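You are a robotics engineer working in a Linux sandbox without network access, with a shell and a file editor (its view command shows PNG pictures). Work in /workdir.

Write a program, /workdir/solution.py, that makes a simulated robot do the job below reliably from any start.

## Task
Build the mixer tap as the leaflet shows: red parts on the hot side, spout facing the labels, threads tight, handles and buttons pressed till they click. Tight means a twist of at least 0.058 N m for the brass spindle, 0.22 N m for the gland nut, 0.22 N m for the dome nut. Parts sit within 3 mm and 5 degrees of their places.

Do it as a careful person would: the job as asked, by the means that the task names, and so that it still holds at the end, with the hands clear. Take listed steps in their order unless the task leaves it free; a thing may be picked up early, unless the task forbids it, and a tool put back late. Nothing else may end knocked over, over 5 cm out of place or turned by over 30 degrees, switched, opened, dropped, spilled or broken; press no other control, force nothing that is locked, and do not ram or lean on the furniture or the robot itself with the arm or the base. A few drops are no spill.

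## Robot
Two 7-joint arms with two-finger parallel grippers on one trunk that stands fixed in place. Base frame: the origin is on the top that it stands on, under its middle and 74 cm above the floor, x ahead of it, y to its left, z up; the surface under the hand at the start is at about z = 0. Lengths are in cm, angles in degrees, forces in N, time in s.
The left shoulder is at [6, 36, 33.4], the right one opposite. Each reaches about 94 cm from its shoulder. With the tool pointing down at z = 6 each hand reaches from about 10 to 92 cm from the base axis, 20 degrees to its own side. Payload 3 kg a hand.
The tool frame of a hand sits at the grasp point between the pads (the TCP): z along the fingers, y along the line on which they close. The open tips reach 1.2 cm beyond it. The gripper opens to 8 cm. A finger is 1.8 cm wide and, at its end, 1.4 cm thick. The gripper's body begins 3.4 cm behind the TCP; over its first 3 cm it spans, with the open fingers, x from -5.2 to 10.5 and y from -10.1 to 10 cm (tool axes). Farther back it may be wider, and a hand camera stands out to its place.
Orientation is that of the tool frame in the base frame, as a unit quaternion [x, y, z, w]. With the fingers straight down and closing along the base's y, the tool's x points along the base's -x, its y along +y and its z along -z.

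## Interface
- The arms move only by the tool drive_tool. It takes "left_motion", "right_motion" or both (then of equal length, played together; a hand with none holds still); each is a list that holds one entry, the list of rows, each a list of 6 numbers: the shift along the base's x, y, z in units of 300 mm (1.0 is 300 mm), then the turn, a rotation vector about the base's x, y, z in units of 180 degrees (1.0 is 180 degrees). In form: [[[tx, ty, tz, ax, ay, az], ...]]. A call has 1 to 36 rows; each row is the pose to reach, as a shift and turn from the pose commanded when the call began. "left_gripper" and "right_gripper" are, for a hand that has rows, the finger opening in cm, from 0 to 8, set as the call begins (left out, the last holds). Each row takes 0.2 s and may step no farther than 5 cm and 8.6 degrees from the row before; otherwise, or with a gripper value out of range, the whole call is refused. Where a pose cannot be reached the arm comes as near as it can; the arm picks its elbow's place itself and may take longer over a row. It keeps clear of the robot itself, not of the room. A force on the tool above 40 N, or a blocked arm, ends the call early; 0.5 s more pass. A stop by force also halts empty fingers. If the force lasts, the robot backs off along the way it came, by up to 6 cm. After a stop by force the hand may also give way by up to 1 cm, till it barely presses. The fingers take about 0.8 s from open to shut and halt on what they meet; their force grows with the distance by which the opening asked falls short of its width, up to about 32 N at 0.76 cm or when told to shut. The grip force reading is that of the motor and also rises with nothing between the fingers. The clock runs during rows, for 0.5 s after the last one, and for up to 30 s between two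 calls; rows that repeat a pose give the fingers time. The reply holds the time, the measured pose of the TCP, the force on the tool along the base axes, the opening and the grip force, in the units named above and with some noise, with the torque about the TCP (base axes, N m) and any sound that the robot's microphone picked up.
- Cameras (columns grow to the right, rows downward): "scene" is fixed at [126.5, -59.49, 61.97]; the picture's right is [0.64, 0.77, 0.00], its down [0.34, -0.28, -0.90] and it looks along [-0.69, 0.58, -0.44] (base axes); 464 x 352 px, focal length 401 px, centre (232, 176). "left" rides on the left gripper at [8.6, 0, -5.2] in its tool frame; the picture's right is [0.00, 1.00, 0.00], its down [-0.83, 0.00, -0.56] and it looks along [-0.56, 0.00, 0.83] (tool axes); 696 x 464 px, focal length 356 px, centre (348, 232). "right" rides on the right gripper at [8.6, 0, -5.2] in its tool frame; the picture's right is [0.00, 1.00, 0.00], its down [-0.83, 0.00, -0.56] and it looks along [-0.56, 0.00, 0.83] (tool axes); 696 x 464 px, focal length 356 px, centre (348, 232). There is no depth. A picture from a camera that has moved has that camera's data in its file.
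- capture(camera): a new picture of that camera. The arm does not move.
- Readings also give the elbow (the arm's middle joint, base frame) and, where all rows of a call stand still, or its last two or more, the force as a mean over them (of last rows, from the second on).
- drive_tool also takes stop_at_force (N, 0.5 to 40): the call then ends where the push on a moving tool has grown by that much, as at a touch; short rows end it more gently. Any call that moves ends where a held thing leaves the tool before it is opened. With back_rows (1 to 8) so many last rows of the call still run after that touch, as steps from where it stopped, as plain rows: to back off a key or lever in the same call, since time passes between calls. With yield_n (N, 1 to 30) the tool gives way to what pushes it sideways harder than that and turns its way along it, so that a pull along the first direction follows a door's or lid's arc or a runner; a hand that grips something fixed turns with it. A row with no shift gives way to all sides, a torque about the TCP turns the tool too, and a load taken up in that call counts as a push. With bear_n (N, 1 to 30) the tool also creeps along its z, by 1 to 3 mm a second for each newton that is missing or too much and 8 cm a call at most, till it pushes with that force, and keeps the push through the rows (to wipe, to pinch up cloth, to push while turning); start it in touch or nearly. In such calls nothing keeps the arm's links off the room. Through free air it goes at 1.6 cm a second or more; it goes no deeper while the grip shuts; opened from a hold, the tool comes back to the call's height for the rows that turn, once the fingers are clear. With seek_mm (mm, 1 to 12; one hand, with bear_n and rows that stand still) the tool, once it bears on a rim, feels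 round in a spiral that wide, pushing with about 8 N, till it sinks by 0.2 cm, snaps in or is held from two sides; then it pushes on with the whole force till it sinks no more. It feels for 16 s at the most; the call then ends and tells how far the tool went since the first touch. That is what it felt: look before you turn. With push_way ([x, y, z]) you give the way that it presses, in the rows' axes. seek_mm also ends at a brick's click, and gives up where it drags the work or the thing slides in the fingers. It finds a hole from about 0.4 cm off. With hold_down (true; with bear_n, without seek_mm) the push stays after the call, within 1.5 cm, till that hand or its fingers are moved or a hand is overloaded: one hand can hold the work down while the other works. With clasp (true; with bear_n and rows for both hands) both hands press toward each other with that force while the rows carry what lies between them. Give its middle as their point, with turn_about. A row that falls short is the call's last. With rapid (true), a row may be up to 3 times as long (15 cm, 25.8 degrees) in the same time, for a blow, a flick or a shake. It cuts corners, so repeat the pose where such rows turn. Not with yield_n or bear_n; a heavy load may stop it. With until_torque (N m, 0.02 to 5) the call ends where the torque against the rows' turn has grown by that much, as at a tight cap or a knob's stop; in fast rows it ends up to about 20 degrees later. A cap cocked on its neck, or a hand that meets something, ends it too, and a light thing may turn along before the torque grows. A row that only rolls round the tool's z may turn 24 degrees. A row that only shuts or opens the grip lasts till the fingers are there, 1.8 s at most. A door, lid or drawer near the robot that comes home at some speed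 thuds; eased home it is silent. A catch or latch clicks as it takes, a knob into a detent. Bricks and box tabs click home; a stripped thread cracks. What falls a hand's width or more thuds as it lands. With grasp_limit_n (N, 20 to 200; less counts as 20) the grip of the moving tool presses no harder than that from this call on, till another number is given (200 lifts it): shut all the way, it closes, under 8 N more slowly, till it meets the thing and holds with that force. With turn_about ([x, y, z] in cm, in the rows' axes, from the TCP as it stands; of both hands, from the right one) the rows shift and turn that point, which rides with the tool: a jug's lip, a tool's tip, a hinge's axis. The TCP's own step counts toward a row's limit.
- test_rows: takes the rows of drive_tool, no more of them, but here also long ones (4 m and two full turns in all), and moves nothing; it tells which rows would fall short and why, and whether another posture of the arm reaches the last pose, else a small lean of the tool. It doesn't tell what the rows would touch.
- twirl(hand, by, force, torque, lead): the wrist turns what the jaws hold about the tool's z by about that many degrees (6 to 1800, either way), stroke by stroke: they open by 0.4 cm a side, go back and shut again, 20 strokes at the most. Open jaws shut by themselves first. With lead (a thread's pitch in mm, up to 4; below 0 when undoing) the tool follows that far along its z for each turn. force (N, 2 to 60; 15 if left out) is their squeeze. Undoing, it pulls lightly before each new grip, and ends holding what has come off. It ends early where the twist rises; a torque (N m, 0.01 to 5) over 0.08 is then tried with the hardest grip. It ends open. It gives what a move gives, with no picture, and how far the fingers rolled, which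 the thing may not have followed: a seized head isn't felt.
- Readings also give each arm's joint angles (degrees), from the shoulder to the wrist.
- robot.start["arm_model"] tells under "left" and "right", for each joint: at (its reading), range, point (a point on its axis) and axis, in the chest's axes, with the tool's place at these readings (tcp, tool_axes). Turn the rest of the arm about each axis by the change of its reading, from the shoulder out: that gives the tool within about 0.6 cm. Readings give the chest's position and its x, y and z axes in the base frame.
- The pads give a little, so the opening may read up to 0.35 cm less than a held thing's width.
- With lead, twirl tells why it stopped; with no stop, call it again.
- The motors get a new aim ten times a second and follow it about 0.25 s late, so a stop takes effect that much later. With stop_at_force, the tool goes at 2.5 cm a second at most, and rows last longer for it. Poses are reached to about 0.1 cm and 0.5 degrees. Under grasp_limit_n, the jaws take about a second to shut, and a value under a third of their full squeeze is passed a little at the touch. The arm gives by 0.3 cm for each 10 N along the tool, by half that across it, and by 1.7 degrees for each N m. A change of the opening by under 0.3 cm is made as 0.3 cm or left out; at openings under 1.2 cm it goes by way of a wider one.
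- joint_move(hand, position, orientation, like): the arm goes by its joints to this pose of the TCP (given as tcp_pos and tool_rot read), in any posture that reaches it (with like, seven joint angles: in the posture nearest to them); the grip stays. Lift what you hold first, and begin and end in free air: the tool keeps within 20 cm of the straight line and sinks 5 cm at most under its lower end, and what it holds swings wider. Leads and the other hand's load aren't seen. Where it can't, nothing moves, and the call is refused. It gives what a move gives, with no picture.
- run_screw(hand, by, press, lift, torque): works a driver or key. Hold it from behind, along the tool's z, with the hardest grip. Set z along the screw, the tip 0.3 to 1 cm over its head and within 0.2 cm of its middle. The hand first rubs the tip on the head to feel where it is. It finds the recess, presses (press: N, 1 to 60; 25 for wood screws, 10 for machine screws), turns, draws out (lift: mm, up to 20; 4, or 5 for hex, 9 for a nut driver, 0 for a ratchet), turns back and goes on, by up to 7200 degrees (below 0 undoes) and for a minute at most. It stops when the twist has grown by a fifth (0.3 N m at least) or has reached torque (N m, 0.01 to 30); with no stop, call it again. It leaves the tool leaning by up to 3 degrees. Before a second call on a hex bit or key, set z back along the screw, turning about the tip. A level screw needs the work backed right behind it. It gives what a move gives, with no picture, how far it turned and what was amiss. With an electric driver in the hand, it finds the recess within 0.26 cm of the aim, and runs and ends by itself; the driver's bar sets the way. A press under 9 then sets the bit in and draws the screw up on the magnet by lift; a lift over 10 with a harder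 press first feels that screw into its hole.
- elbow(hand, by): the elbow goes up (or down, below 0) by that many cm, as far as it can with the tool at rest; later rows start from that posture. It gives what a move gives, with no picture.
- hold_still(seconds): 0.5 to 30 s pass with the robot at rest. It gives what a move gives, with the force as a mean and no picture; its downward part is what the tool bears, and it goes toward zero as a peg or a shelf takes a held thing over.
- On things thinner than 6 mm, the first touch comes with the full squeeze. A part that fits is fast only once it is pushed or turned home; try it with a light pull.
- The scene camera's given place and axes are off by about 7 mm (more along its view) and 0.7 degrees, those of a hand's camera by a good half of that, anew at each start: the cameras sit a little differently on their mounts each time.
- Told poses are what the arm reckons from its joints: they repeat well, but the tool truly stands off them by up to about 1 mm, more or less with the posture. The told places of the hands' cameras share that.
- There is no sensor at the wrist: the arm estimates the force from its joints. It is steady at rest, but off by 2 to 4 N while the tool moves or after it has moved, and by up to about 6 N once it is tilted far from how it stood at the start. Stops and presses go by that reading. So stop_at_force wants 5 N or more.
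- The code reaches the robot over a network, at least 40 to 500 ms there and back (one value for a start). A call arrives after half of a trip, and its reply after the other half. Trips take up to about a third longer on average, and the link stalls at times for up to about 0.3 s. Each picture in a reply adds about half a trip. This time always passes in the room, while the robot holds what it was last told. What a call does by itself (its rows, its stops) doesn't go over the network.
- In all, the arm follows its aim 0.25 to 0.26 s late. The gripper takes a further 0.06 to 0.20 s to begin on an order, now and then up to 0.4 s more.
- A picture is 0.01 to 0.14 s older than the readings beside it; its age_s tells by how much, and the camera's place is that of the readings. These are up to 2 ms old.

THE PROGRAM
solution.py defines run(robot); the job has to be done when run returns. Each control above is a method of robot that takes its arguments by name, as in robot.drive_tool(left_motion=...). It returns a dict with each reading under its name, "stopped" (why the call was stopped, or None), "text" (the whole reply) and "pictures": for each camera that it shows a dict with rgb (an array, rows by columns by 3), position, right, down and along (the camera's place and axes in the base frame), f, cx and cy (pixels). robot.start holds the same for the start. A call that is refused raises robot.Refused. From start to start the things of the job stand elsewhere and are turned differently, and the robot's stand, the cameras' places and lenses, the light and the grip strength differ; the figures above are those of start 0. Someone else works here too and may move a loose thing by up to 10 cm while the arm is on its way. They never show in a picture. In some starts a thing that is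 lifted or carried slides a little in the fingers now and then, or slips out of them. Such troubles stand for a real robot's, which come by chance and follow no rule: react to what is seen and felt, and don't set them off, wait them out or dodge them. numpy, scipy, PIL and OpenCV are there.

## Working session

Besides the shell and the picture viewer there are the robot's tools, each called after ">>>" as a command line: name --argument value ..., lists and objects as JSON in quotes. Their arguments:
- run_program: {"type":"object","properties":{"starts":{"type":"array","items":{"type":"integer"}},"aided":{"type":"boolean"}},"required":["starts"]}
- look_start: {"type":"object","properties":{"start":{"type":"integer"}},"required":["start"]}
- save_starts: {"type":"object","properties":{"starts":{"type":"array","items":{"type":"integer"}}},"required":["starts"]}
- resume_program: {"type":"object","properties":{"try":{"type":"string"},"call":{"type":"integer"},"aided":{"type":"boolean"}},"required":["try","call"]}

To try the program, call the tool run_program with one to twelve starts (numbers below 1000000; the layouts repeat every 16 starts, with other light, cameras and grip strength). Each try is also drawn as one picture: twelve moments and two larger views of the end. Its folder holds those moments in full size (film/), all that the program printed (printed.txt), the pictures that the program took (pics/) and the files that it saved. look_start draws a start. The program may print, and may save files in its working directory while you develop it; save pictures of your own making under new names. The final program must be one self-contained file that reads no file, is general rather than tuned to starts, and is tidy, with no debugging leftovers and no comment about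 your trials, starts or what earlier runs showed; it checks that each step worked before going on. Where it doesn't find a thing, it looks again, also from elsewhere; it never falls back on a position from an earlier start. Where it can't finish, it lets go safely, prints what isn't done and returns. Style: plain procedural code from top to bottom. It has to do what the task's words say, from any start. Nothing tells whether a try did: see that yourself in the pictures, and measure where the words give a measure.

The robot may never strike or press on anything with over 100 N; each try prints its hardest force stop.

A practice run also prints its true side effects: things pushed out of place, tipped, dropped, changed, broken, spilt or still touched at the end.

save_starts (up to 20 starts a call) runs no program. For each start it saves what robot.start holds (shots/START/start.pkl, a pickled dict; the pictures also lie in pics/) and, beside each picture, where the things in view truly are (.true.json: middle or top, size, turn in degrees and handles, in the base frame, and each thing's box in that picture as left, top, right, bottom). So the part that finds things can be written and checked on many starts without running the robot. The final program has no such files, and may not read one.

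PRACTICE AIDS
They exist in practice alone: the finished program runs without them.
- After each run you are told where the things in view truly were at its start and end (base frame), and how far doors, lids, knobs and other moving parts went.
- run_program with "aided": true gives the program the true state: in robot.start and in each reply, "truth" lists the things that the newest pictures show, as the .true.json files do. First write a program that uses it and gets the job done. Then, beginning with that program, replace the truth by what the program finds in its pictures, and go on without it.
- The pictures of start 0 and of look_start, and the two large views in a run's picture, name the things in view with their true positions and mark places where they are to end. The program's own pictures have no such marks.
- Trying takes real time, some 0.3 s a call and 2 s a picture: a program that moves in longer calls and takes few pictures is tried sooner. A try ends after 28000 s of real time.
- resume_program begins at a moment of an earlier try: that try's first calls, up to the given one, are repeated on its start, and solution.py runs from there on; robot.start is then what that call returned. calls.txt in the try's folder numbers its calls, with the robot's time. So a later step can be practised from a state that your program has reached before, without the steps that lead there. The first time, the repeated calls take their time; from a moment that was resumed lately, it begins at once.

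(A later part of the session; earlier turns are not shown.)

View /workdir/v/sc8.png

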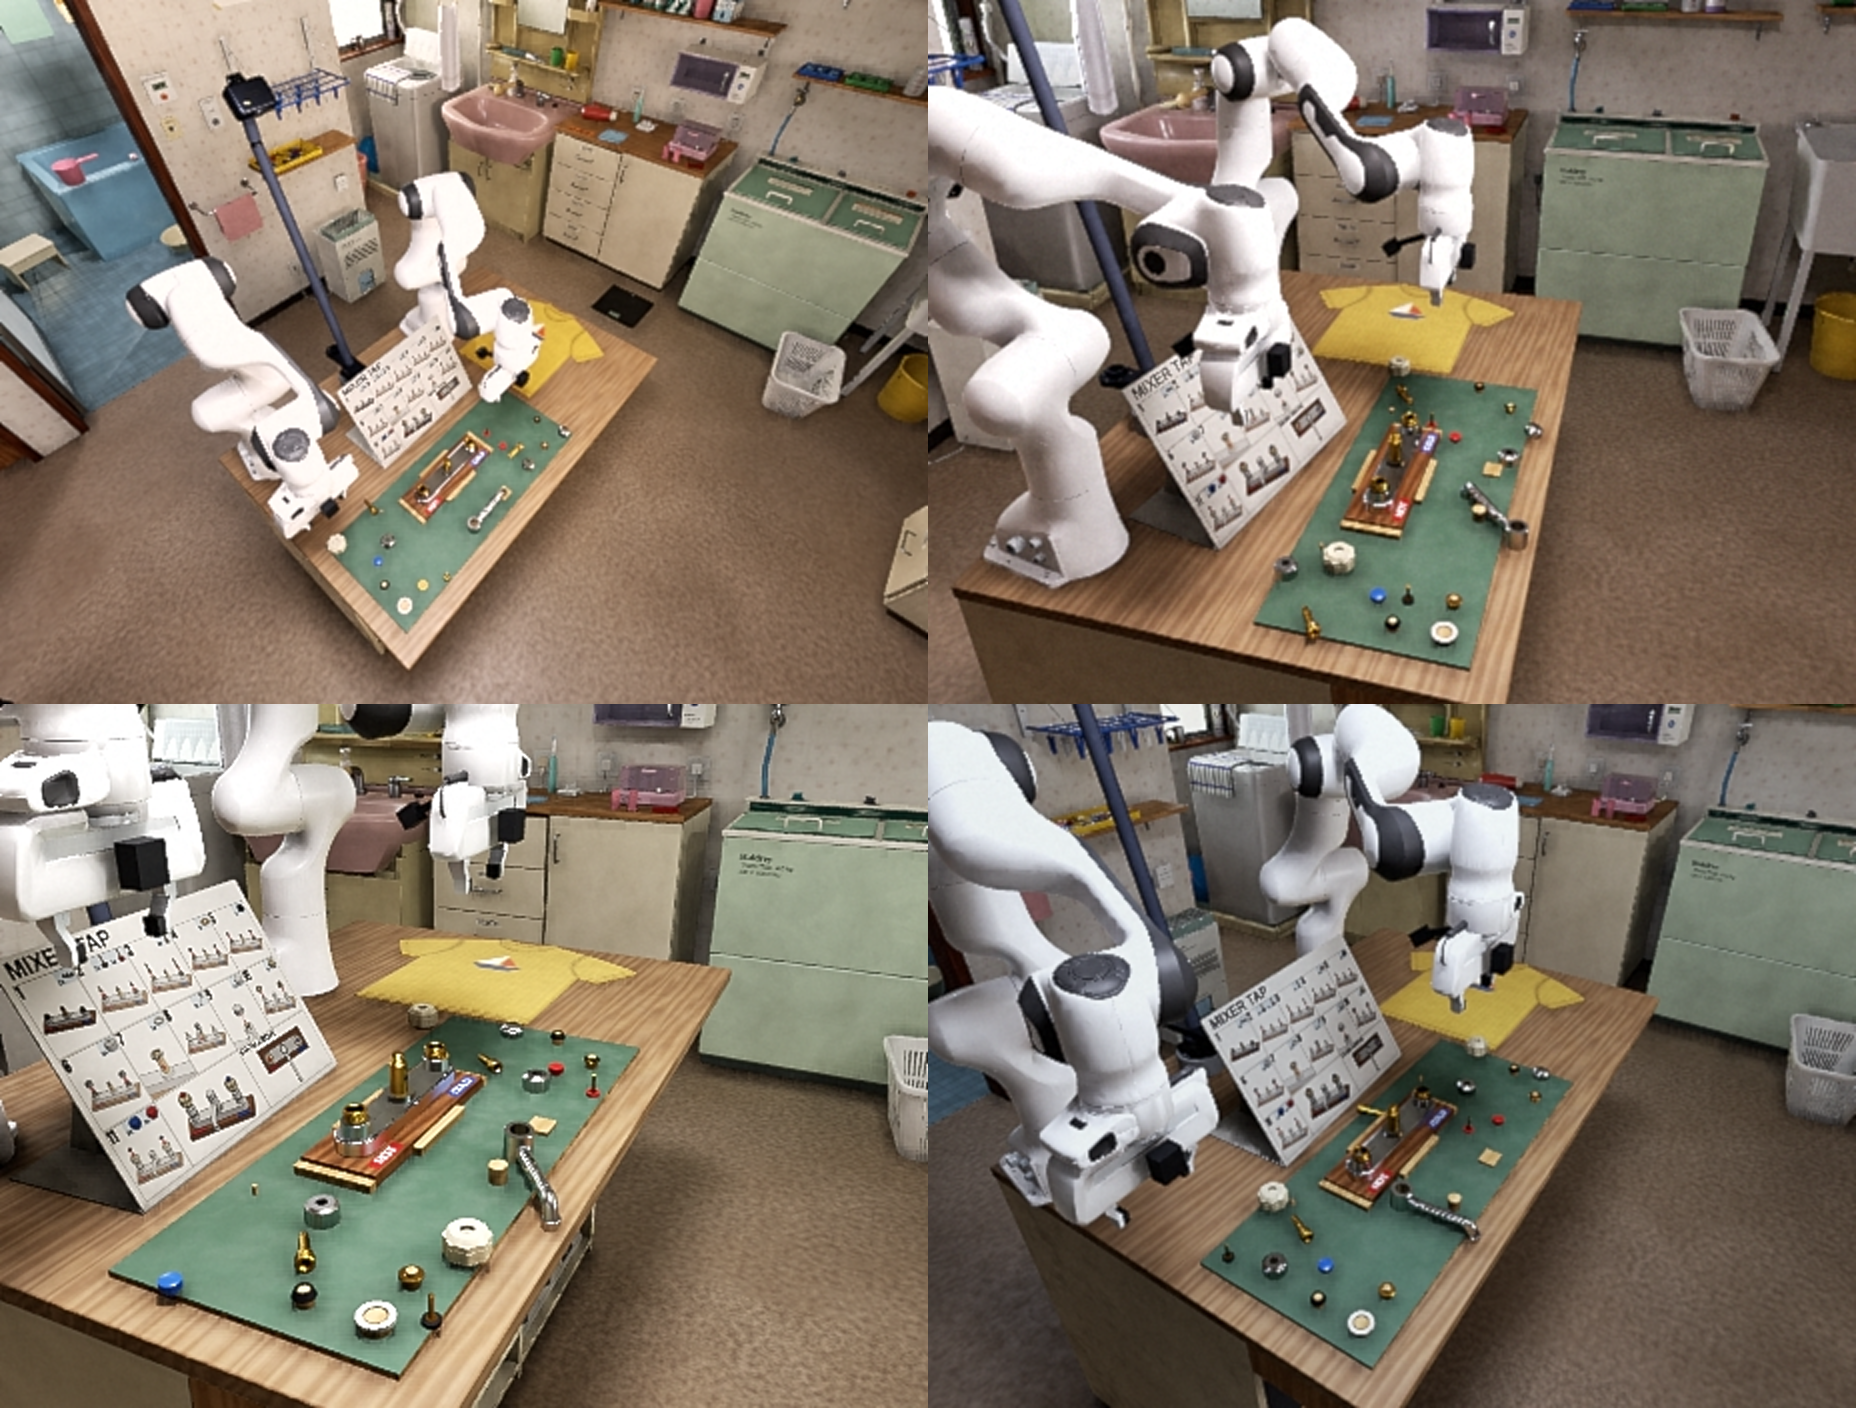

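View /workdir/v/sc12.png

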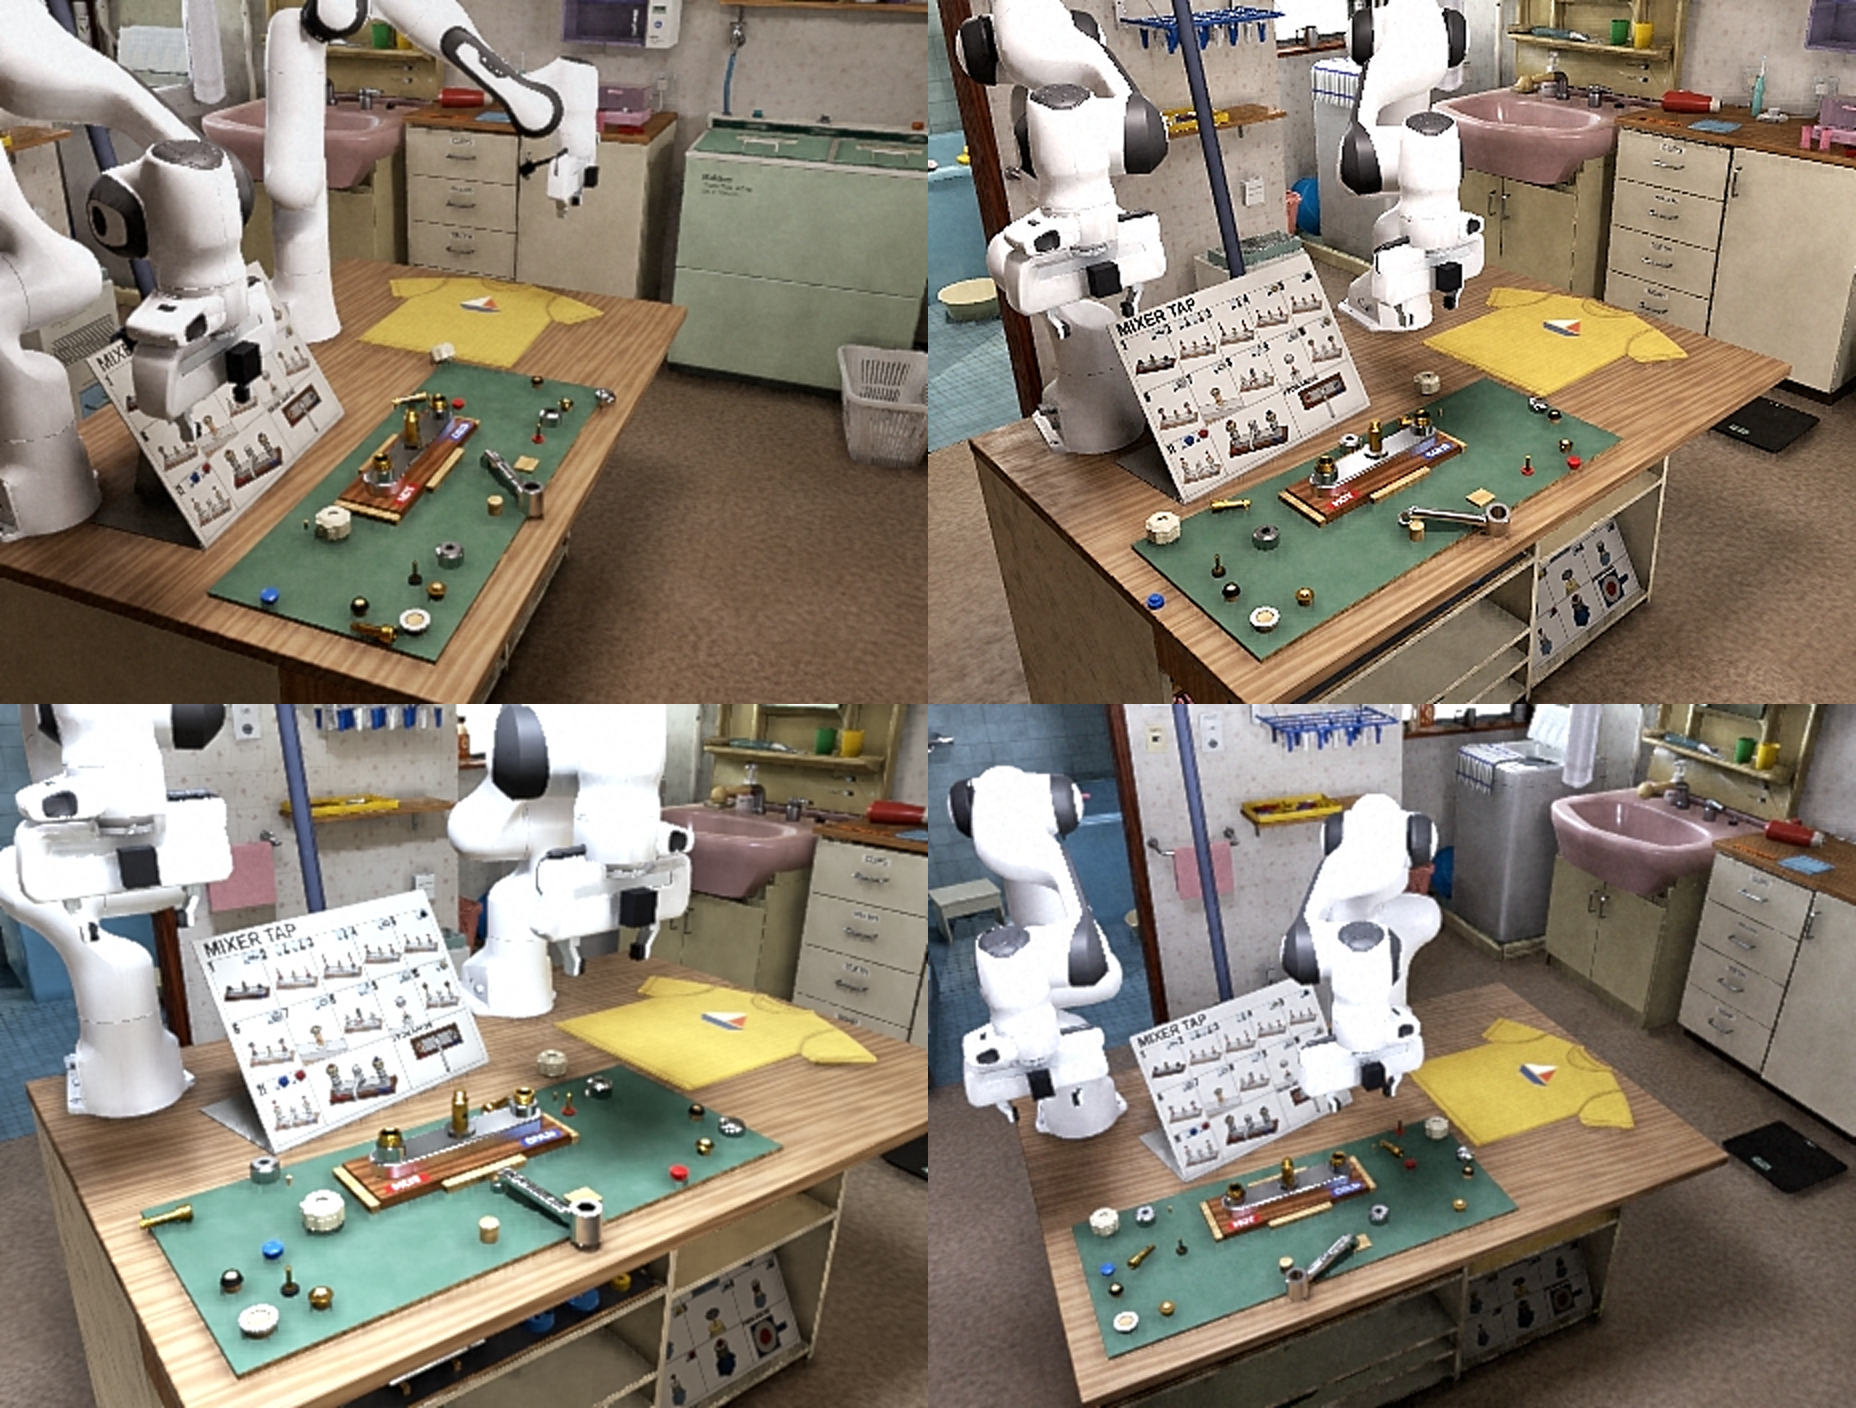

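```bash
mkdir -p /workdir/dev && cd /workdir && cat > dev/lib0.py <<'EOF'
import numpy as np, cv2, json, pickle
from scipy.spatial.transform import Rotation as Rot
S={}
DOWN=Rot.from_quat([0,1,0,0])
def note(r):
    S['r']=r
    return r
def pos(h): return np.array(S['r'][h+'_tcp_pos'],float)
def rot(h): return Rot.from_quat(S['r'][h+'_tool_rot'])
def down(yaw=0,tilt=0):
    return Rot.from_euler('z',yaw,degrees=True)*Rot.from_euler('y',tilt,degrees=True)*DOWN
def rows_to(h,p,R,step=4.5,astep=8.0,rv=None):
    d=np.array(p,float)-pos(h)
    if rv is None: rv=(R*rot(h).inv()).as_rotvec(degrees=True)
    n=int(max(1,np.ceil(np.linalg.norm(d)/step),np.ceil(np.linalg.norm(rv)/astep)))
    return [list(d*k/n/30)+list(rv*k/n/180) for k in range(1,n+1)]
def move(robot,h,p,R=None,grip=None,step=4.5,astep=8.0,**kw):
    if R is None: R=rot(h)
    rows=rows_to(h,p,R,step,astep)
    a={h+'_motion':[rows[:36]]}
    if grip is not None: a[h+'_gripper']=grip
    r=note(robot.drive_tool(**a,**kw))
    if len(rows)>36 and not r['stopped']: return move(robot,h,p,R,grip,step,astep,**kw)
    return r
def shot(robot,cam,name):
    r=note(robot.capture(camera=cam))
    p=r['pictures'][cam]
    pickle.dump({'pic':p,'r':{k:v for k,v in r.items() if k!='pictures'}},open(name+'.pkl','wb'))
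    cv2.imwrite(name+'.png',p['rgb'][:,:,::-1])
    return p
def brief(h,tag=''):
    r=S['r']
    print(tag,'t',r['t'],'pos',r[h+'_tcp_pos'],'rot',r[h+'_tool_rot'],'F',r[h+'_force'],'T',r[h+'_torque'],'gap',r[h+'_finger_gap'],r[h+'_grasp_force'],'q',r[h+'_joint angles'],'stop',r['stopped'],list(r.get('pictures',{})))
EOF
cat > dev/e1.py <<'EOF'
def run(robot):
    note(robot.start)
    print([m for m in dir(robot) if not m.startswith('_')])
    r=move(robot,'left',[50,40,35],down(0)); print(r['text']); brief('left')
    r=move(robot,'right',[55,-10,35],down(0)); brief('right')
    print(robot.test_rows(right_motion=[[[0,0,0,0,0,0.5],[0,0,0,0,0,1.0]]])['text'])
    print(robot.test_rows(right_motion=[[[0,0,0,0,0,-0.5],[0,0,0,0,0,-1.0]]])['text'])
    r=move(robot,'right',[55,-10,35],down(90)); brief('right')
    r=move(robot,'right',[55,-2,35],down(179)); brief('right')
    shot(robot,'right','a0')
    r=move(robot,'right',[52,-2,25],down(179,-25)); brief('right')
    shot(robot,'right','a1')
    k=2
    for x,z in ((39,24),(42,16),(45,14)):
        for y in (-11,-1,9):
            if z<20 and x<44: 
                r=move(robot,'right',[x,y,z+2],down(179,-25))
            else:
                r=move(robot,'right',[x,y,max(z,16)],down(179,-25 if z>20 else -10))
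            brief('right')
            shot(robot,'right','a%d'%k);k+=1
    move(robot,'right',[55,-2,35],down(179))
    shot(robot,'scene','s')
EOF
cat dev/lib0.py dev/e1.py > solution.py
```

```text
(no output)
```

>>> run_program --starts '[0]' --aided true

```text
start 0: the program crashed; ended at 11 s after 7 calls; force stops 0; side effects: none; picture: runs/002_start0/film.png
truly, at the start (base frame, cm): red jumper valve middle [59.3, 18.1, 2.5], turned -21.0 degrees; brass washer middle [67.0, -28.5, 2.2], turned 90.0 degrees; cone packing middle [59.5, -35.0, 2.3], turned 90.0 degrees; black jumper valve middle [53.9, -28.5, 2.5], turned 155.0 degrees; brass washer middle [67.0, 26.5, 2.2], turned 90.0 degrees; cone packing middle [59.5, 33.0, 2.3], turned 90.0 degrees; spout seal middle [67.0, -35.0, 2.2], turned 90.0 degrees; swivel spout middle [65.7, 0.1, 2.9], turned -105.0 degrees; brass spindle middle [43.5, -34.1, 1.7], turned 168.0 degrees; gland nut middle [54.5, -34.5, 2.0], turned -150.0 degrees; fluted handle middle [64.0, -23.3, 2.6], turned 96.0 degrees; red index button middle [71.4, 19.7, 1.7], turned 177.0 degrees; brass spindle middle [65.6, 9.6, 1.7], turned 110.0 degrees; gland nut middle [51.3, 19.6, 2.0], turned 91.0 degrees; fluted handle middle [34.9, 25.2, 1.7], turned -141.0 degrees; blue index button middle [47.4, -27.7, 1.7], turned 146.0 degrees
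truly, at the end (base frame, cm): red jumper valve middle [59.3, 18.1, 2.5], turned -21.0 degrees; brass washer middle [67.0, -28.5, 2.2], turned 90.0 degrees; cone packing middle [59.5, -35.0, 2.3], turned 90.0 degrees; black jumper valve middle [53.9, -28.5, 2.5], turned 155.0 degrees; brass washer middle [67.0, 26.5, 2.2], turned 90.0 degrees; cone packing middle [59.5, 33.0, 2.3], turned 90.0 degrees; spout seal middle [67.0, -35.0, 2.2], turned 90.0 degrees; swivel spout middle [65.7, 0.1, 2.9], turned -105.0 degrees; brass spindle middle [43.5, -34.1, 1.7], turned 168.0 degrees; gland nut middle [54.5, -34.5, 2.0], turned -150.0 degrees; fluted handle middle [64.0, -23.3, 2.6], turned 96.0 degrees; red index button middle [71.4, 19.7, 1.7], turned 177.0 degrees; brass spindle middle [65.6, 9.6, 1.7], turned 110.0 degrees; gland nut middle [51.3, 19.6, 2.0], turned 91.0 degrees; fluted handle middle [34.9, 25.2, 1.7], turned -141.0 degrees; blue index button middle [47.4, -27.7, 1.7], turned 146.0 degrees
['Refused', 'start']
t: 2.2
left_tcp_pos: [49.98, 39.99, 35.0]
left_tool_rot: [0.0, 1.0, 0.0, 0.0]
left_force: [-0.5, -0.3, 0.1]
left_torque: [0.02, -0.06, 0.17]
left_finger_gap: 8.0
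left_grasp_force: 0.0
left_joint angles: [4.6, -19.4, -9.0, 136.3, -3.3, 62.8, -2.5]
left_elbow: [3.29, 37.5, 65.89]
right_tcp_pos: [42.95, -28.73, 26.85]
right_tool_rot: [-0.001, 1.0, 0.0, -0.001]
right_force: [0.7, 0.3, 0.0]
right_torque: [0.09, 0.06, 0.07]
right_finger_gap: 8.0
right_grasp_force: 0.0
right_joint angles: [5.5, -25.4, 5.7, 154.6, 3.1, 50.8, 8.6]
right_elbow: [-0.18, -35.81, 65.5]
left joints allow a turn about the tool's z of: [250.0, -130.0]
chest position: [0.0, -0.01, 33.42]
chest axes: [[1.0, 0.0002, 0.0], [-0.0002, 1.0, 0.0], [0.0, 0.0, 1.0]]
 t 2.2 pos [49.98, 39.99, 35.0] rot [0.0, 1.0, 0.0, 0.0] F [-0.5, -0.3, 0.1] T [0.02, -0.06, 0.17] gap 8.0 0.0 q [4.6, -19.4, -9.0, 136.3, -3.3, 62.8, -2.5] stop None []
 t 4.1 pos [55.01, -10.0, 35.01] rot [-0.001, 1.0, -0.002, -0.002] F [0.0, -0.6, -0.8] T [0.34, -0.04, 0.03] gap 8.0 0.0 q [11.1, 0.6, 16.9, 115.0, -0.3, 64.6, 28.1] stop None []
every row is in reach
right hand would fall short: row 2 (row 2: joint 2, 7 at its end (1 is at the shoulder); short by 0.1 cm and 42.0 degrees; another posture of the arm reaches the last pose)
 t 7.7 pos [55.01, -10.05, 34.97] rot [-0.707, 0.707, 0.002, 0.001] F [0.3, 0.1, 0.3] T [0.15, -0.01, -0.13] gap 8.0 0.1 q [10.9, 0.4, 16.9, 115.4, 0.2, 64.2, -62.2] stop None []
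 t 10.8 pos [54.99, -1.98, 35.02] rot [1.0, -0.01, -0.002, 0.002] F [0.0, -0.9, 0.1] T [0.28, -0.02, -0.08] gap 8.0 0.0 q [13.1, 8.4, 22.9, 105.9, -3.6, 66.7, -141.7] stop None []
Traceback (most recent call last):
  File "solution.py", line 44, in run
    r=move(robot,'right',[52,-2,25],down(179,-25)); brief('right')
  File "solution.py", line 19, in move
    rows=rows_to(h,p,R,step,astep)
  File "solution.py", line 13, in rows_to
    d=np.array(p,float)-pos(h)
                        ~~~^^^
  File "solution.py", line 8, in pos
    def pos(h): return np.array(S['r'][h+'_tcp_pos'],float)
                                ~~~~~~^^^^^^^^^^^^^^
KeyError: 'right_tcp_pos'
```

```bash
cd /workdir && python3 - <<'EOF'
s=open('dev/lib0.py').read()
s=s.replace("""    r=note(robot.capture(camera=cam))
    p=r['pictures'][cam]
    pickle.dump({'pic':p,'r':{k:v for k,v in r.items() if k!='pictures'}},open(name+'.pkl','wb'))
    cv2.imwrite(name+'.png',p['rgb'][:,:,::-1])
""","""    r=robot.capture(camera=cam)
    p=r['pictures'][cam]
    pickle.dump({'pic':p,'truth':r.get('truth'),'text':r['text'],'r':{k:v for k,v in S['r'].items() if k!='pictures'}},open(name+'.pkl','wb'))
""")
open('dev/lib0.py','w').write(s)
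EOF
cat dev/lib0.py dev/e1.py > solution.py; ls -R runs | head -40; cat runs/002_start0/calls.txt
```

```text
runs:
002_start0

runs/002_start0:
a0.pkl
a0.png
calls.txt
film
film.png
pics
printed.txt
solution.py

runs/002_start0/film:
00_0s.png
01_0s.png
02_0s.png
03_8s.png
04_8s.png
05_8s.png
06_8s.png
07_8s.png
08_8s.png
09_11s.png
10_11s.png
11_11s.png

runs/002_start0/pics:
000_left.json
000_left.png
000_right.json
000_right.png
000_scene.json
000_scene.png
008_right.json
008_right.png
1 2.2 s drive_tool
2 4.1 s drive_tool
3 4.3 s test_rows
4 4.6 s test_rows
5 7.7 s drive_tool
6 10.8 s drive_tool
7 11.0 s capture
```

>>> run_program --starts '[0]' --aided true

```text
start 0: the program ran to its end; ended at 33 s after 29 calls; force stops 0; side effects: none; picture: runs/003_start0/film.png
truly, at the start (base frame, cm): red jumper valve middle [59.3, 18.1, 2.5], turned -21.0 degrees; brass washer middle [67.0, -28.5, 2.2], turned 90.0 degrees; cone packing middle [59.5, -35.0, 2.3], turned 90.0 degrees; black jumper valve middle [53.9, -28.5, 2.5], turned 155.0 degrees; brass washer middle [67.0, 26.5, 2.2], turned 90.0 degrees; cone packing middle [59.5, 33.0, 2.3], turned 90.0 degrees; spout seal middle [67.0, -35.0, 2.2], turned 90.0 degrees; swivel spout middle [65.7, 0.1, 2.9], turned -105.0 degrees; brass spindle middle [43.5, -34.1, 1.7], turned 168.0 degrees; gland nut middle [54.5, -34.5, 2.0], turned -150.0 degrees; fluted handle middle [64.0, -23.3, 2.6], turned 96.0 degrees; red index button middle [71.4, 19.7, 1.7], turned 177.0 degrees; brass spindle middle [65.6, 9.6, 1.7], turned 110.0 degrees; gland nut middle [51.3, 19.6, 2.0], turned 91.0 degrees; fluted handle middle [34.9, 25.2, 1.7], turned -141.0 degrees; blue index button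 middle [47.4, -27.7, 1.7], turned 146.0 degrees
truly, at the end (base frame, cm): red jumper valve middle [59.3, 18.1, 2.5], turned -21.0 degrees; brass washer middle [67.0, -28.5, 2.2], turned 90.0 degrees; cone packing middle [59.5, -35.0, 2.3], turned 90.0 degrees; black jumper valve middle [53.9, -28.5, 2.5], turned 155.0 degrees; brass washer middle [67.0, 26.5, 2.2], turned 90.0 degrees; cone packing middle [59.5, 33.0, 2.3], turned 90.0 degrees; spout seal middle [67.0, -35.0, 2.2], turned 90.0 degrees; swivel spout middle [65.7, 0.1, 2.9], turned -105.0 degrees; brass spindle middle [43.5, -34.1, 1.7], turned 168.0 degrees; gland nut middle [54.5, -34.5, 2.0], turned -150.0 degrees; fluted handle middle [64.0, -23.3, 2.6], turned 96.0 degrees; red index button middle [71.4, 19.7, 1.7], turned 177.0 degrees; brass spindle middle [65.6, 9.6, 1.7], turned 110.0 degrees; gland nut middle [51.3, 19.6, 2.0], turned 91.0 degrees; fluted handle middle [34.9, 25.2, 1.7], turned -141.0 degrees; blue index button middle [47.4, -27.7, 1.7], turned 146.0 degrees
.001, 1.0, -0.001, -0.001] F [0.1, -0.4, 0.1] T [0.15, -0.03, -0.05] gap 8.0 0.0 q [11.1, 0.6, 16.9, 115.1, -0.2, 64.5, 28.1] stop None []
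every row is in reach
right hand would fall short: row 2 (row 2: joint 2, 7 at its end (1 is at the shoulder); short by 0.2 cm and 42.0 degrees; another posture of the arm reaches the last pose)
 t 8.6 pos [54.95, -10.03, 35.0] rot [-0.706, 0.708, 0.0, -0.001] F [0.5, -1.6, 0.2] T [0.33, 0.14, 0.01] gap 8.0 0.0 q [11.0, 0.5, 17.0, 115.3, -0.2, 64.4, -61.7] stop None []
 t 11.6 pos [55.0, -2.03, 35.03] rot [1.0, -0.006, -0.004, 0.001] F [0.0, -1.0, 0.0] T [0.23, 0.08, -0.07] gap 8.0 0.0 q [12.9, 8.5, 23.0, 105.7, -3.4, 67.0, -142.3] stop None []
 t 13.5 pos [52.01, -1.97, 25.04] rot [0.977, -0.011, -0.213, -0.002] F [1.2, -0.4, 0.2] T [0.09, 0.23, -0.02] gap 8.0 0.0 q [11.3, 22.5, 23.6, 100.7, 5.5, 78.7, -145.8] stop None []
 t 15.6 pos [38.98, -11.1, 23.93] rot [0.976, -0.01, -0.217, -0.002] F [-0.6, 0.1, 0.5] T [0.05, 0.13, -0.02] gap 8.0 0.1 q [6.9, -3.8, 24.4, 135.2, 15.5, 70.8, -156.0] stop None []
 t 17.3 pos [39.03, -0.95, 23.96] rot [0.976, -0.009, -0.217, 0.0] F [1.1, -0.6, 2.0] T [0.12, 0.03, 0.1] gap 8.0 0.0 q [12.3, 6.7, 29.1, 123.9, 14.3, 69.8, -144.4] stop None []
 t 19.0 pos [39.0, 9.03, 24.09] rot [0.976, -0.01, -0.218, 0.0] F [-0.2, -1.0, 1.0] T [0.17, 0.04, -0.15] gap 8.0 0.1 q [19.1, 19.4, 31.5, 109.1, 9.9, 70.8, -133.0] stop None []
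 t 21.1 pos [41.98, -11.15, 17.91] rot [0.977, -0.005, -0.214, -0.005] F [-0.3, -0.4, 1.2] T [0.15, 0.05, 0.06] gap 8.0 0.1 q [5.2, 6.9, 24.9, 133.2, 11.3, 62.2, -156.1] stop None []
 t 22.7 pos [42.0, -0.84, 18.06] rot [0.976, -0.011, -0.217, 0.0] F [0.1, -1.5, 0.0] T [0.15, 0.07, -0.04] gap 8.0 0.0 q [11.9, 16.7, 28.3, 121.3, 9.3, 63.4, -143.9] stop None []
 t 24.4 pos [42.06, 9.04, 18.0] rot [0.977, -0.006, -0.215, -0.001] F [0.5, -0.3, -0.4] T [0.03, 0.09, -0.03] gap 8.0 0.0 q [19.4, 27.8, 29.7, 106.6, 5.5, 65.5, -134.2] stop None []
 t 26.5 pos [44.97, -11.16, 15.98] rot [0.996, -0.009, -0.09, -0.007] F [-0.2, 0.3, 0.2] T [0.0, 0.05, 0.01] gap 8.0 0.0 q [5.7, 6.4, 25.1, 138.4, 4.7, 44.3, -151.7] stop None []
 t 28.1 pos [44.97, -0.89, 15.96] rot [0.996, -0.007, -0.085, 0.005] F [0.5, -1.1, 0.1] T [0.21, 0.0, 0.03] gap 8.0 0.1 q [13.3, 16.0, 27.5, 126.4, -1.8, 47.2, -137.4] stop None []
 t 29.6 pos [44.98, 9.01, 16.01] rot [0.996, -0.009, -0.087, -0.001] F [-1.0, -1.1, 0.3] T [0.22, -0.09, -0.07] gap 8.0 0.0 q [22.9, 26.3, 26.2, 111.5, -4.9, 51.5, -128.4] stop None []
```

```bash
cd /workdir; ls runs/003_start0/pics; python3 -c "
import cv2,glob,numpy as np
f=sorted(glob.glob('runs/003_start0/pics/*right.png'))[1:]
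ims=[cv2.imread(x) for x in f]
cv2.imwrite('v/a.png',np.vstack([np.hstack([ims[1],ims[3]]),np.hstack([ims[6],ims[9]])]))
"
```

```text
000_left.json
000_left.png
000_right.json
000_right.png
000_scene.json
000_scene.png
009_right.json
009_right.png
011_right.json
011_right.png
013_right.json
013_right.png
016_right.json
016_right.png
018_right.json
018_right.png
020_right.json
020_right.png
023_right.json
023_right.png
025_right.json
025_right.png
027_right.json
027_right.png
030_right.json
030_right.png
032_right.json
032_right.png
034_scene.json
034_scene.png
```

View /workdir/v/a.png

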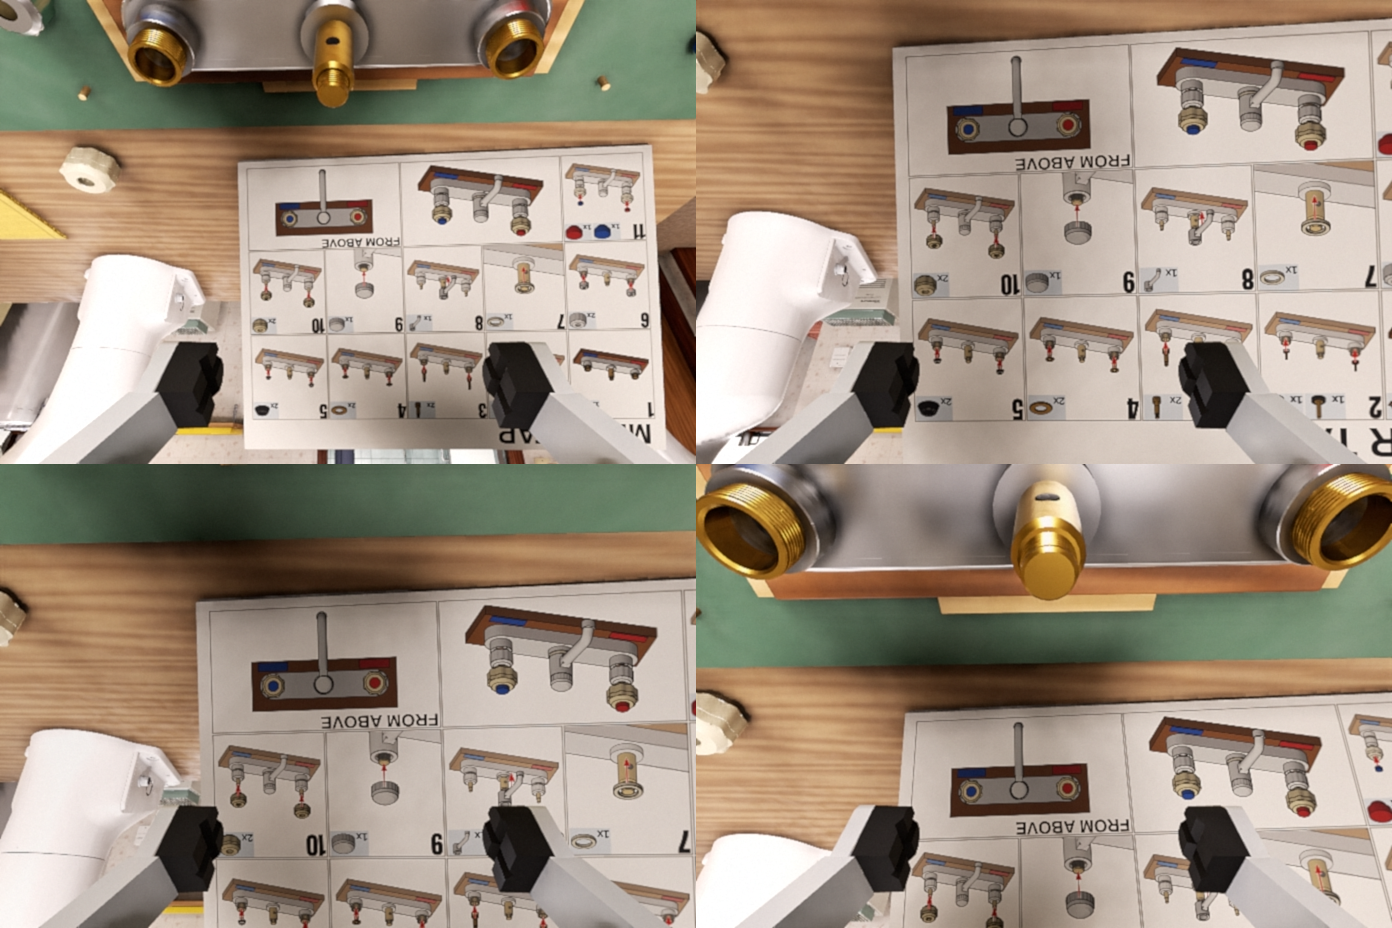

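```bash
cd /workdir; python3 -c "
import cv2,glob,numpy as np
f=sorted(glob.glob('runs/003_start0/pics/*right.png'))[1:]
ims=[cv2.imread(x) for x in f]
a=[cv2.resize(ims[k][::-1,::-1],None,fx=2,fy=2,interpolation=cv2.INTER_CUBIC) for k in (2,3)]
cv2.imwrite('v/a.png',np.vstack([a[0][:860],a[1][:860]]))
"
```

```text
(no output)
```

View /workdir/v/a.png

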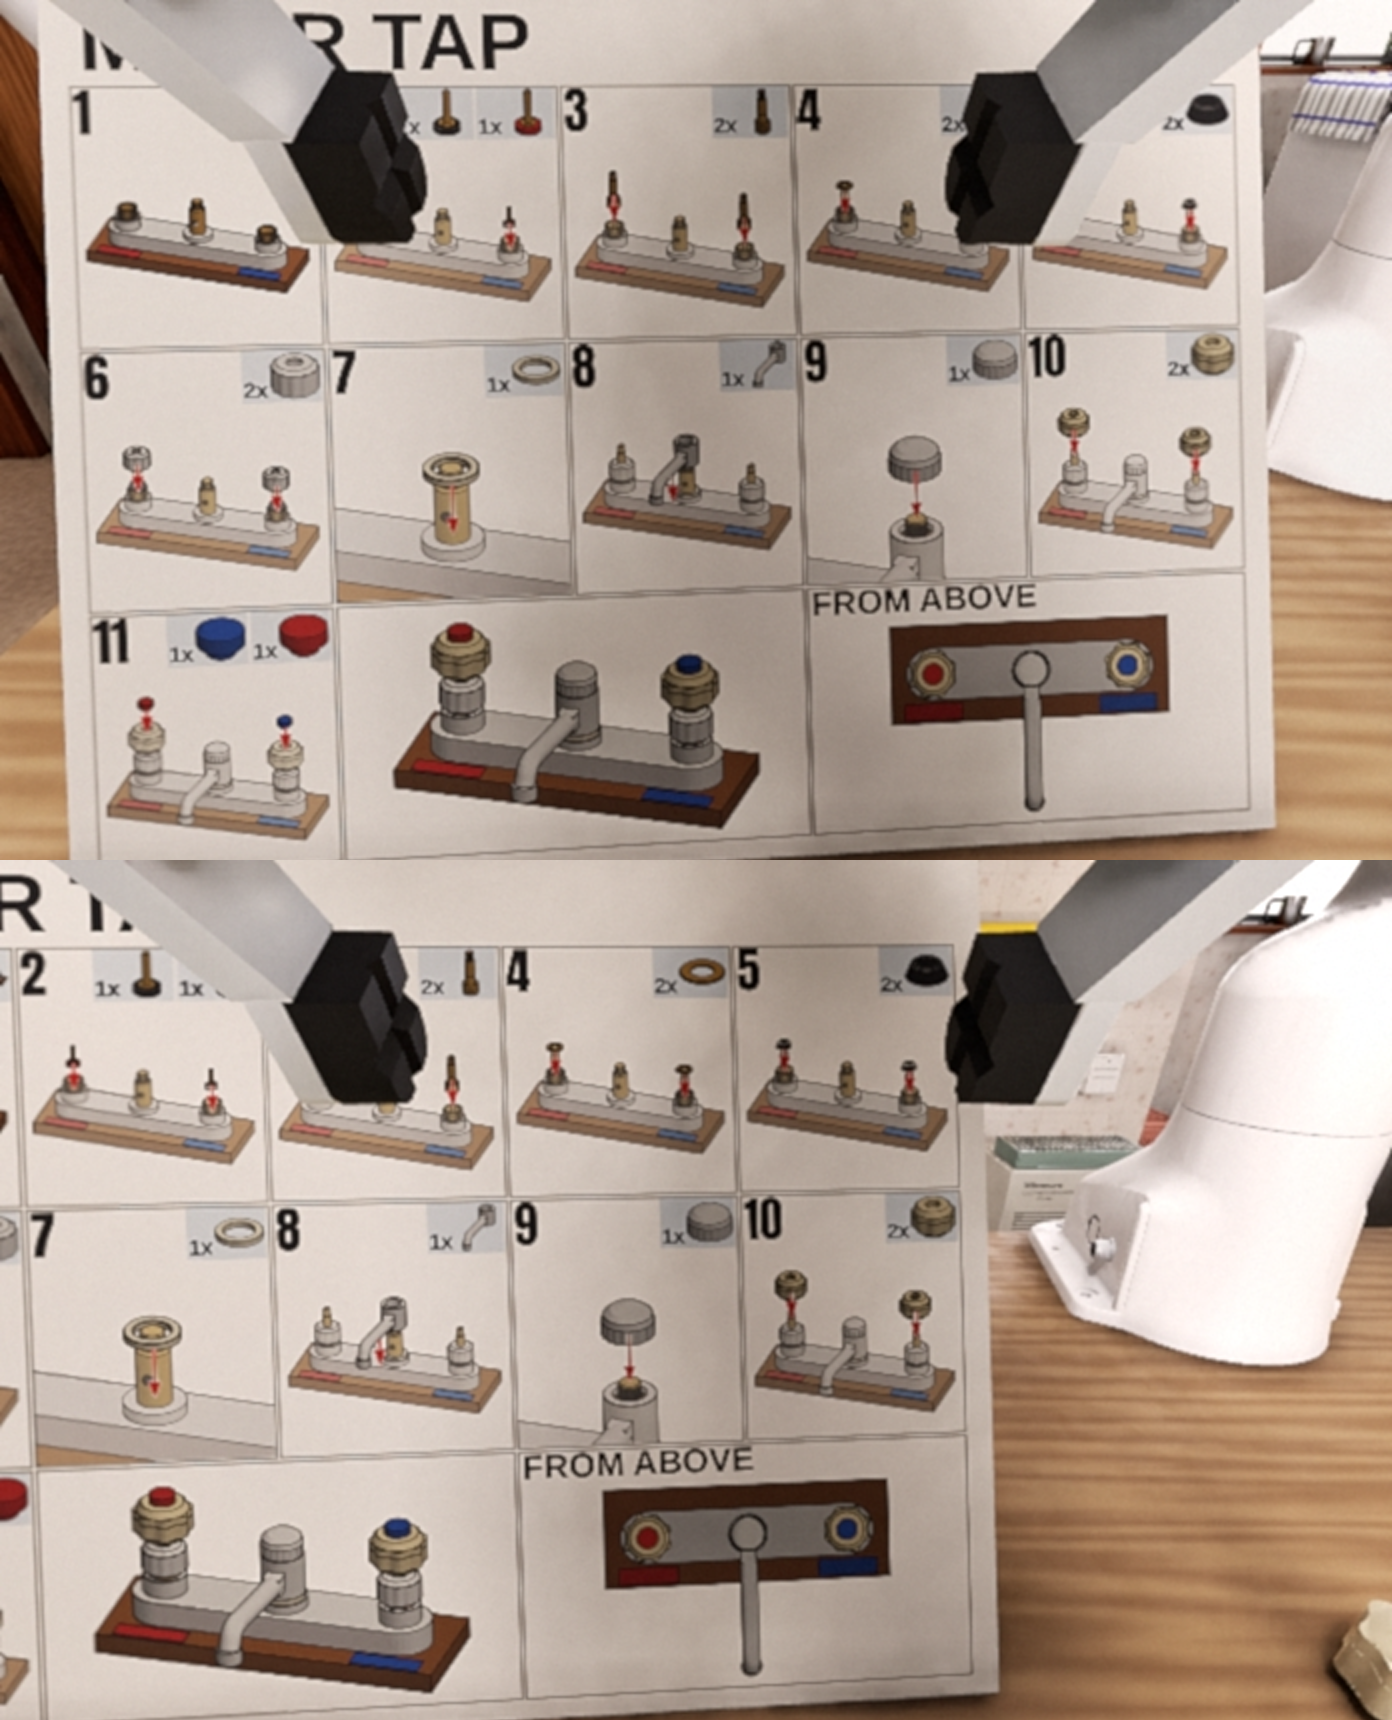

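```bash
cd /workdir && cat > dev/e2.py <<'EOF'
def view(robot,h,p,yaw,tilt,dist,name):
    R=down(yaw,tilt)
    tcp=np.array(p,float)-R.apply(np.array([8.6,0,-5.2])+dist*np.array([-0.562,0,0.827]))
    tcp[2]=max(tcp[2],p[2]+4.5)
    move(robot,h,tcp,R); shot(robot,h,name)
def run(robot):
    note(robot.start)
    move(robot,'left',[50,40,35],down(0))
    h='right'
    for n,p in (('spin',[43.5,-34.1,1.7]),('blue',[47.4,-27.7,1.7]),('valve',[53.9,-28.5,2.5]),('gland',[54.5,-34.5,2]),('pack',[59.5,-35,2.3]),('seal',[67,-35,2.2]),('wash',[67,-28.5,2.2]),('hand',[64,-23.3,2.6])):
        view(robot,h,p,0,0,13,n+'_a')
        view(robot,h,p,0,-38,14,n+'_b')
    move(robot,h,[55,-20,25],down(0))
    for n,p in (('hot',[50,-11,7.5]),('post',[50,-1,10]),('cold',[50,9,7.5])):
        view(robot,h,p,0,0,15,n+'_a')
        view(robot,h,p,0,30,14,n+'_t')
        view(robot,h,p,0,0,22,n+'_c')
    move(robot,h,[55,-20,25],down(0))
    view(robot,h,[50,-11,6],90,-45,17,'hot_b')
    move(robot,h,[55,-20,25],down(0))
    view(robot,h,[66,0,3],0,0,22,'spout_a')
    view(robot,h,[66,0,3],90,-30,22,'spout_b')
    move(robot,h,[55,-35,30],down(0))
    h='left'
    view(robot,h,[60.5,28,2],0,0,13,'dome_a')
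    view(robot,h,[60.5,28,2],0,-38,14,'dome_b')
    view(robot,h,[65.6,9.6,1.7],-90,0,13,'spin2_a')
    view(robot,h,[65.6,9.6,1.7],-90,-38,14,'spin2_b')
    move(robot,h,[60,20,25],down(0))
    view(robot,h,[65.6,9.6,1.7],20,-25,14,'spin2_c')
    move(robot,h,[60,20,25],down(0))
EOF
cat dev/lib0.py dev/e2.py > solution.py
```

```text
(no output)
```

>>> run_program --starts '[0]' --aided true

```text
start 0: the program ran to its end; ended at 100 s after 73 calls; force stops 0; side effects: none; picture: runs/004_start0/film.png
truly, at the start (base frame, cm): red jumper valve middle [59.3, 18.1, 2.5], turned -21.0 degrees; brass washer middle [67.0, -28.5, 2.2], turned 90.0 degrees; cone packing middle [59.5, -35.0, 2.3], turned 90.0 degrees; black jumper valve middle [53.9, -28.5, 2.5], turned 155.0 degrees; brass washer middle [67.0, 26.5, 2.2], turned 90.0 degrees; cone packing middle [59.5, 33.0, 2.3], turned 90.0 degrees; spout seal middle [67.0, -35.0, 2.2], turned 90.0 degrees; swivel spout middle [65.7, 0.1, 2.9], turned -105.0 degrees; brass spindle middle [43.5, -34.1, 1.7], turned 168.0 degrees; gland nut middle [54.5, -34.5, 2.0], turned -150.0 degrees; fluted handle middle [64.0, -23.3, 2.6], turned 96.0 degrees; red index button middle [71.4, 19.7, 1.7], turned 177.0 degrees; brass spindle middle [65.6, 9.6, 1.7], turned 110.0 degrees; gland nut middle [51.3, 19.6, 2.0], turned 91.0 degrees; fluted handle middle [34.9, 25.2, 1.7], turned -141.0 degrees; blue index button middle [47.4, -27.7, 1.7], turned 146.0 degrees
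truly, at the end (base frame, cm): red jumper valve middle [59.3, 18.1, 2.5], turned -21.0 degrees; brass washer middle [67.0, -28.5, 2.2], turned 90.0 degrees; cone packing middle [59.5, -35.0, 2.3], turned 90.0 degrees; black jumper valve middle [53.9, -28.5, 2.5], turned 155.0 degrees; brass washer middle [67.0, 26.5, 2.2], turned 90.0 degrees; spout seal middle [67.0, -35.0, 2.2], turned 90.0 degrees; swivel spout middle [65.7, 0.1, 2.9], turned -105.0 degrees; brass spindle middle [43.5, -34.1, 1.7], turned 168.0 degrees; gland nut middle [54.5, -34.5, 2.0], turned -150.0 degrees; fluted handle middle [64.0, -23.3, 2.6], turned 96.0 degrees; red index button middle [71.4, 19.7, 1.7], turned 177.0 degrees; brass spindle middle [65.6, 9.6, 1.7], turned 110.0 degrees; gland nut middle [51.3, 19.6, 2.0], turned 91.0 degrees; fluted handle middle [34.9, 25.2, 1.7], turned -141.0 degrees; blue index button middle [47.4, -27.7, 1.7], turned 146.0 degrees; dome nut middle [61.0, 27.8, 1.9], turned -60.0 degrees
```

```bash
cd /workdir; cat > dev/mont.py <<'EOF'
import pickle,cv2,numpy as np,sys
def load(f): return pickle.load(open(f,'rb'))
def mont(d,names,out,half=70,scale=3,cols=4,c=(348,232)):
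    t=[]
    for n in names:
        im=load(f'{d}/{n}.pkl')['pic']['rgb'][:,:,::-1]
        im=np.pad(im,((200,200),(200,200),(0,0)))
        x=im[200+c[1]-half:200+c[1]+half,200+c[0]-half:200+c[0]+half]
        x=cv2.resize(x,None,fx=scale,fy=scale,interpolation=cv2.INTER_CUBIC).copy()
        cv2.putText(x,n,(3,14),0,0.5,(0,255,255),1)
        t.append(x)
    while len(t)%cols: t.append(np.zeros_like(t[0]))
    cv2.imwrite(out,np.vstack([np.hstack(t[i:i+cols]) for i in range(0,len(t),cols)]))
EOF
python3 -c "
from dev.mont import *
mont('runs/004_start0',[n+s for n in 'spin blue valve gland pack seal wash hand'.split() for s in ('_a','_b')],'v/a.png',half=85,scale=2.4)
mont('runs/004_start0','hot_a hot_t hot_b post_a post_t dome_a dome_b spin2_a spin2_b spin2_c spout_a spout_b'.split(),'v/b.png',half=110,scale=2)
"
```

```text
(no output)
```

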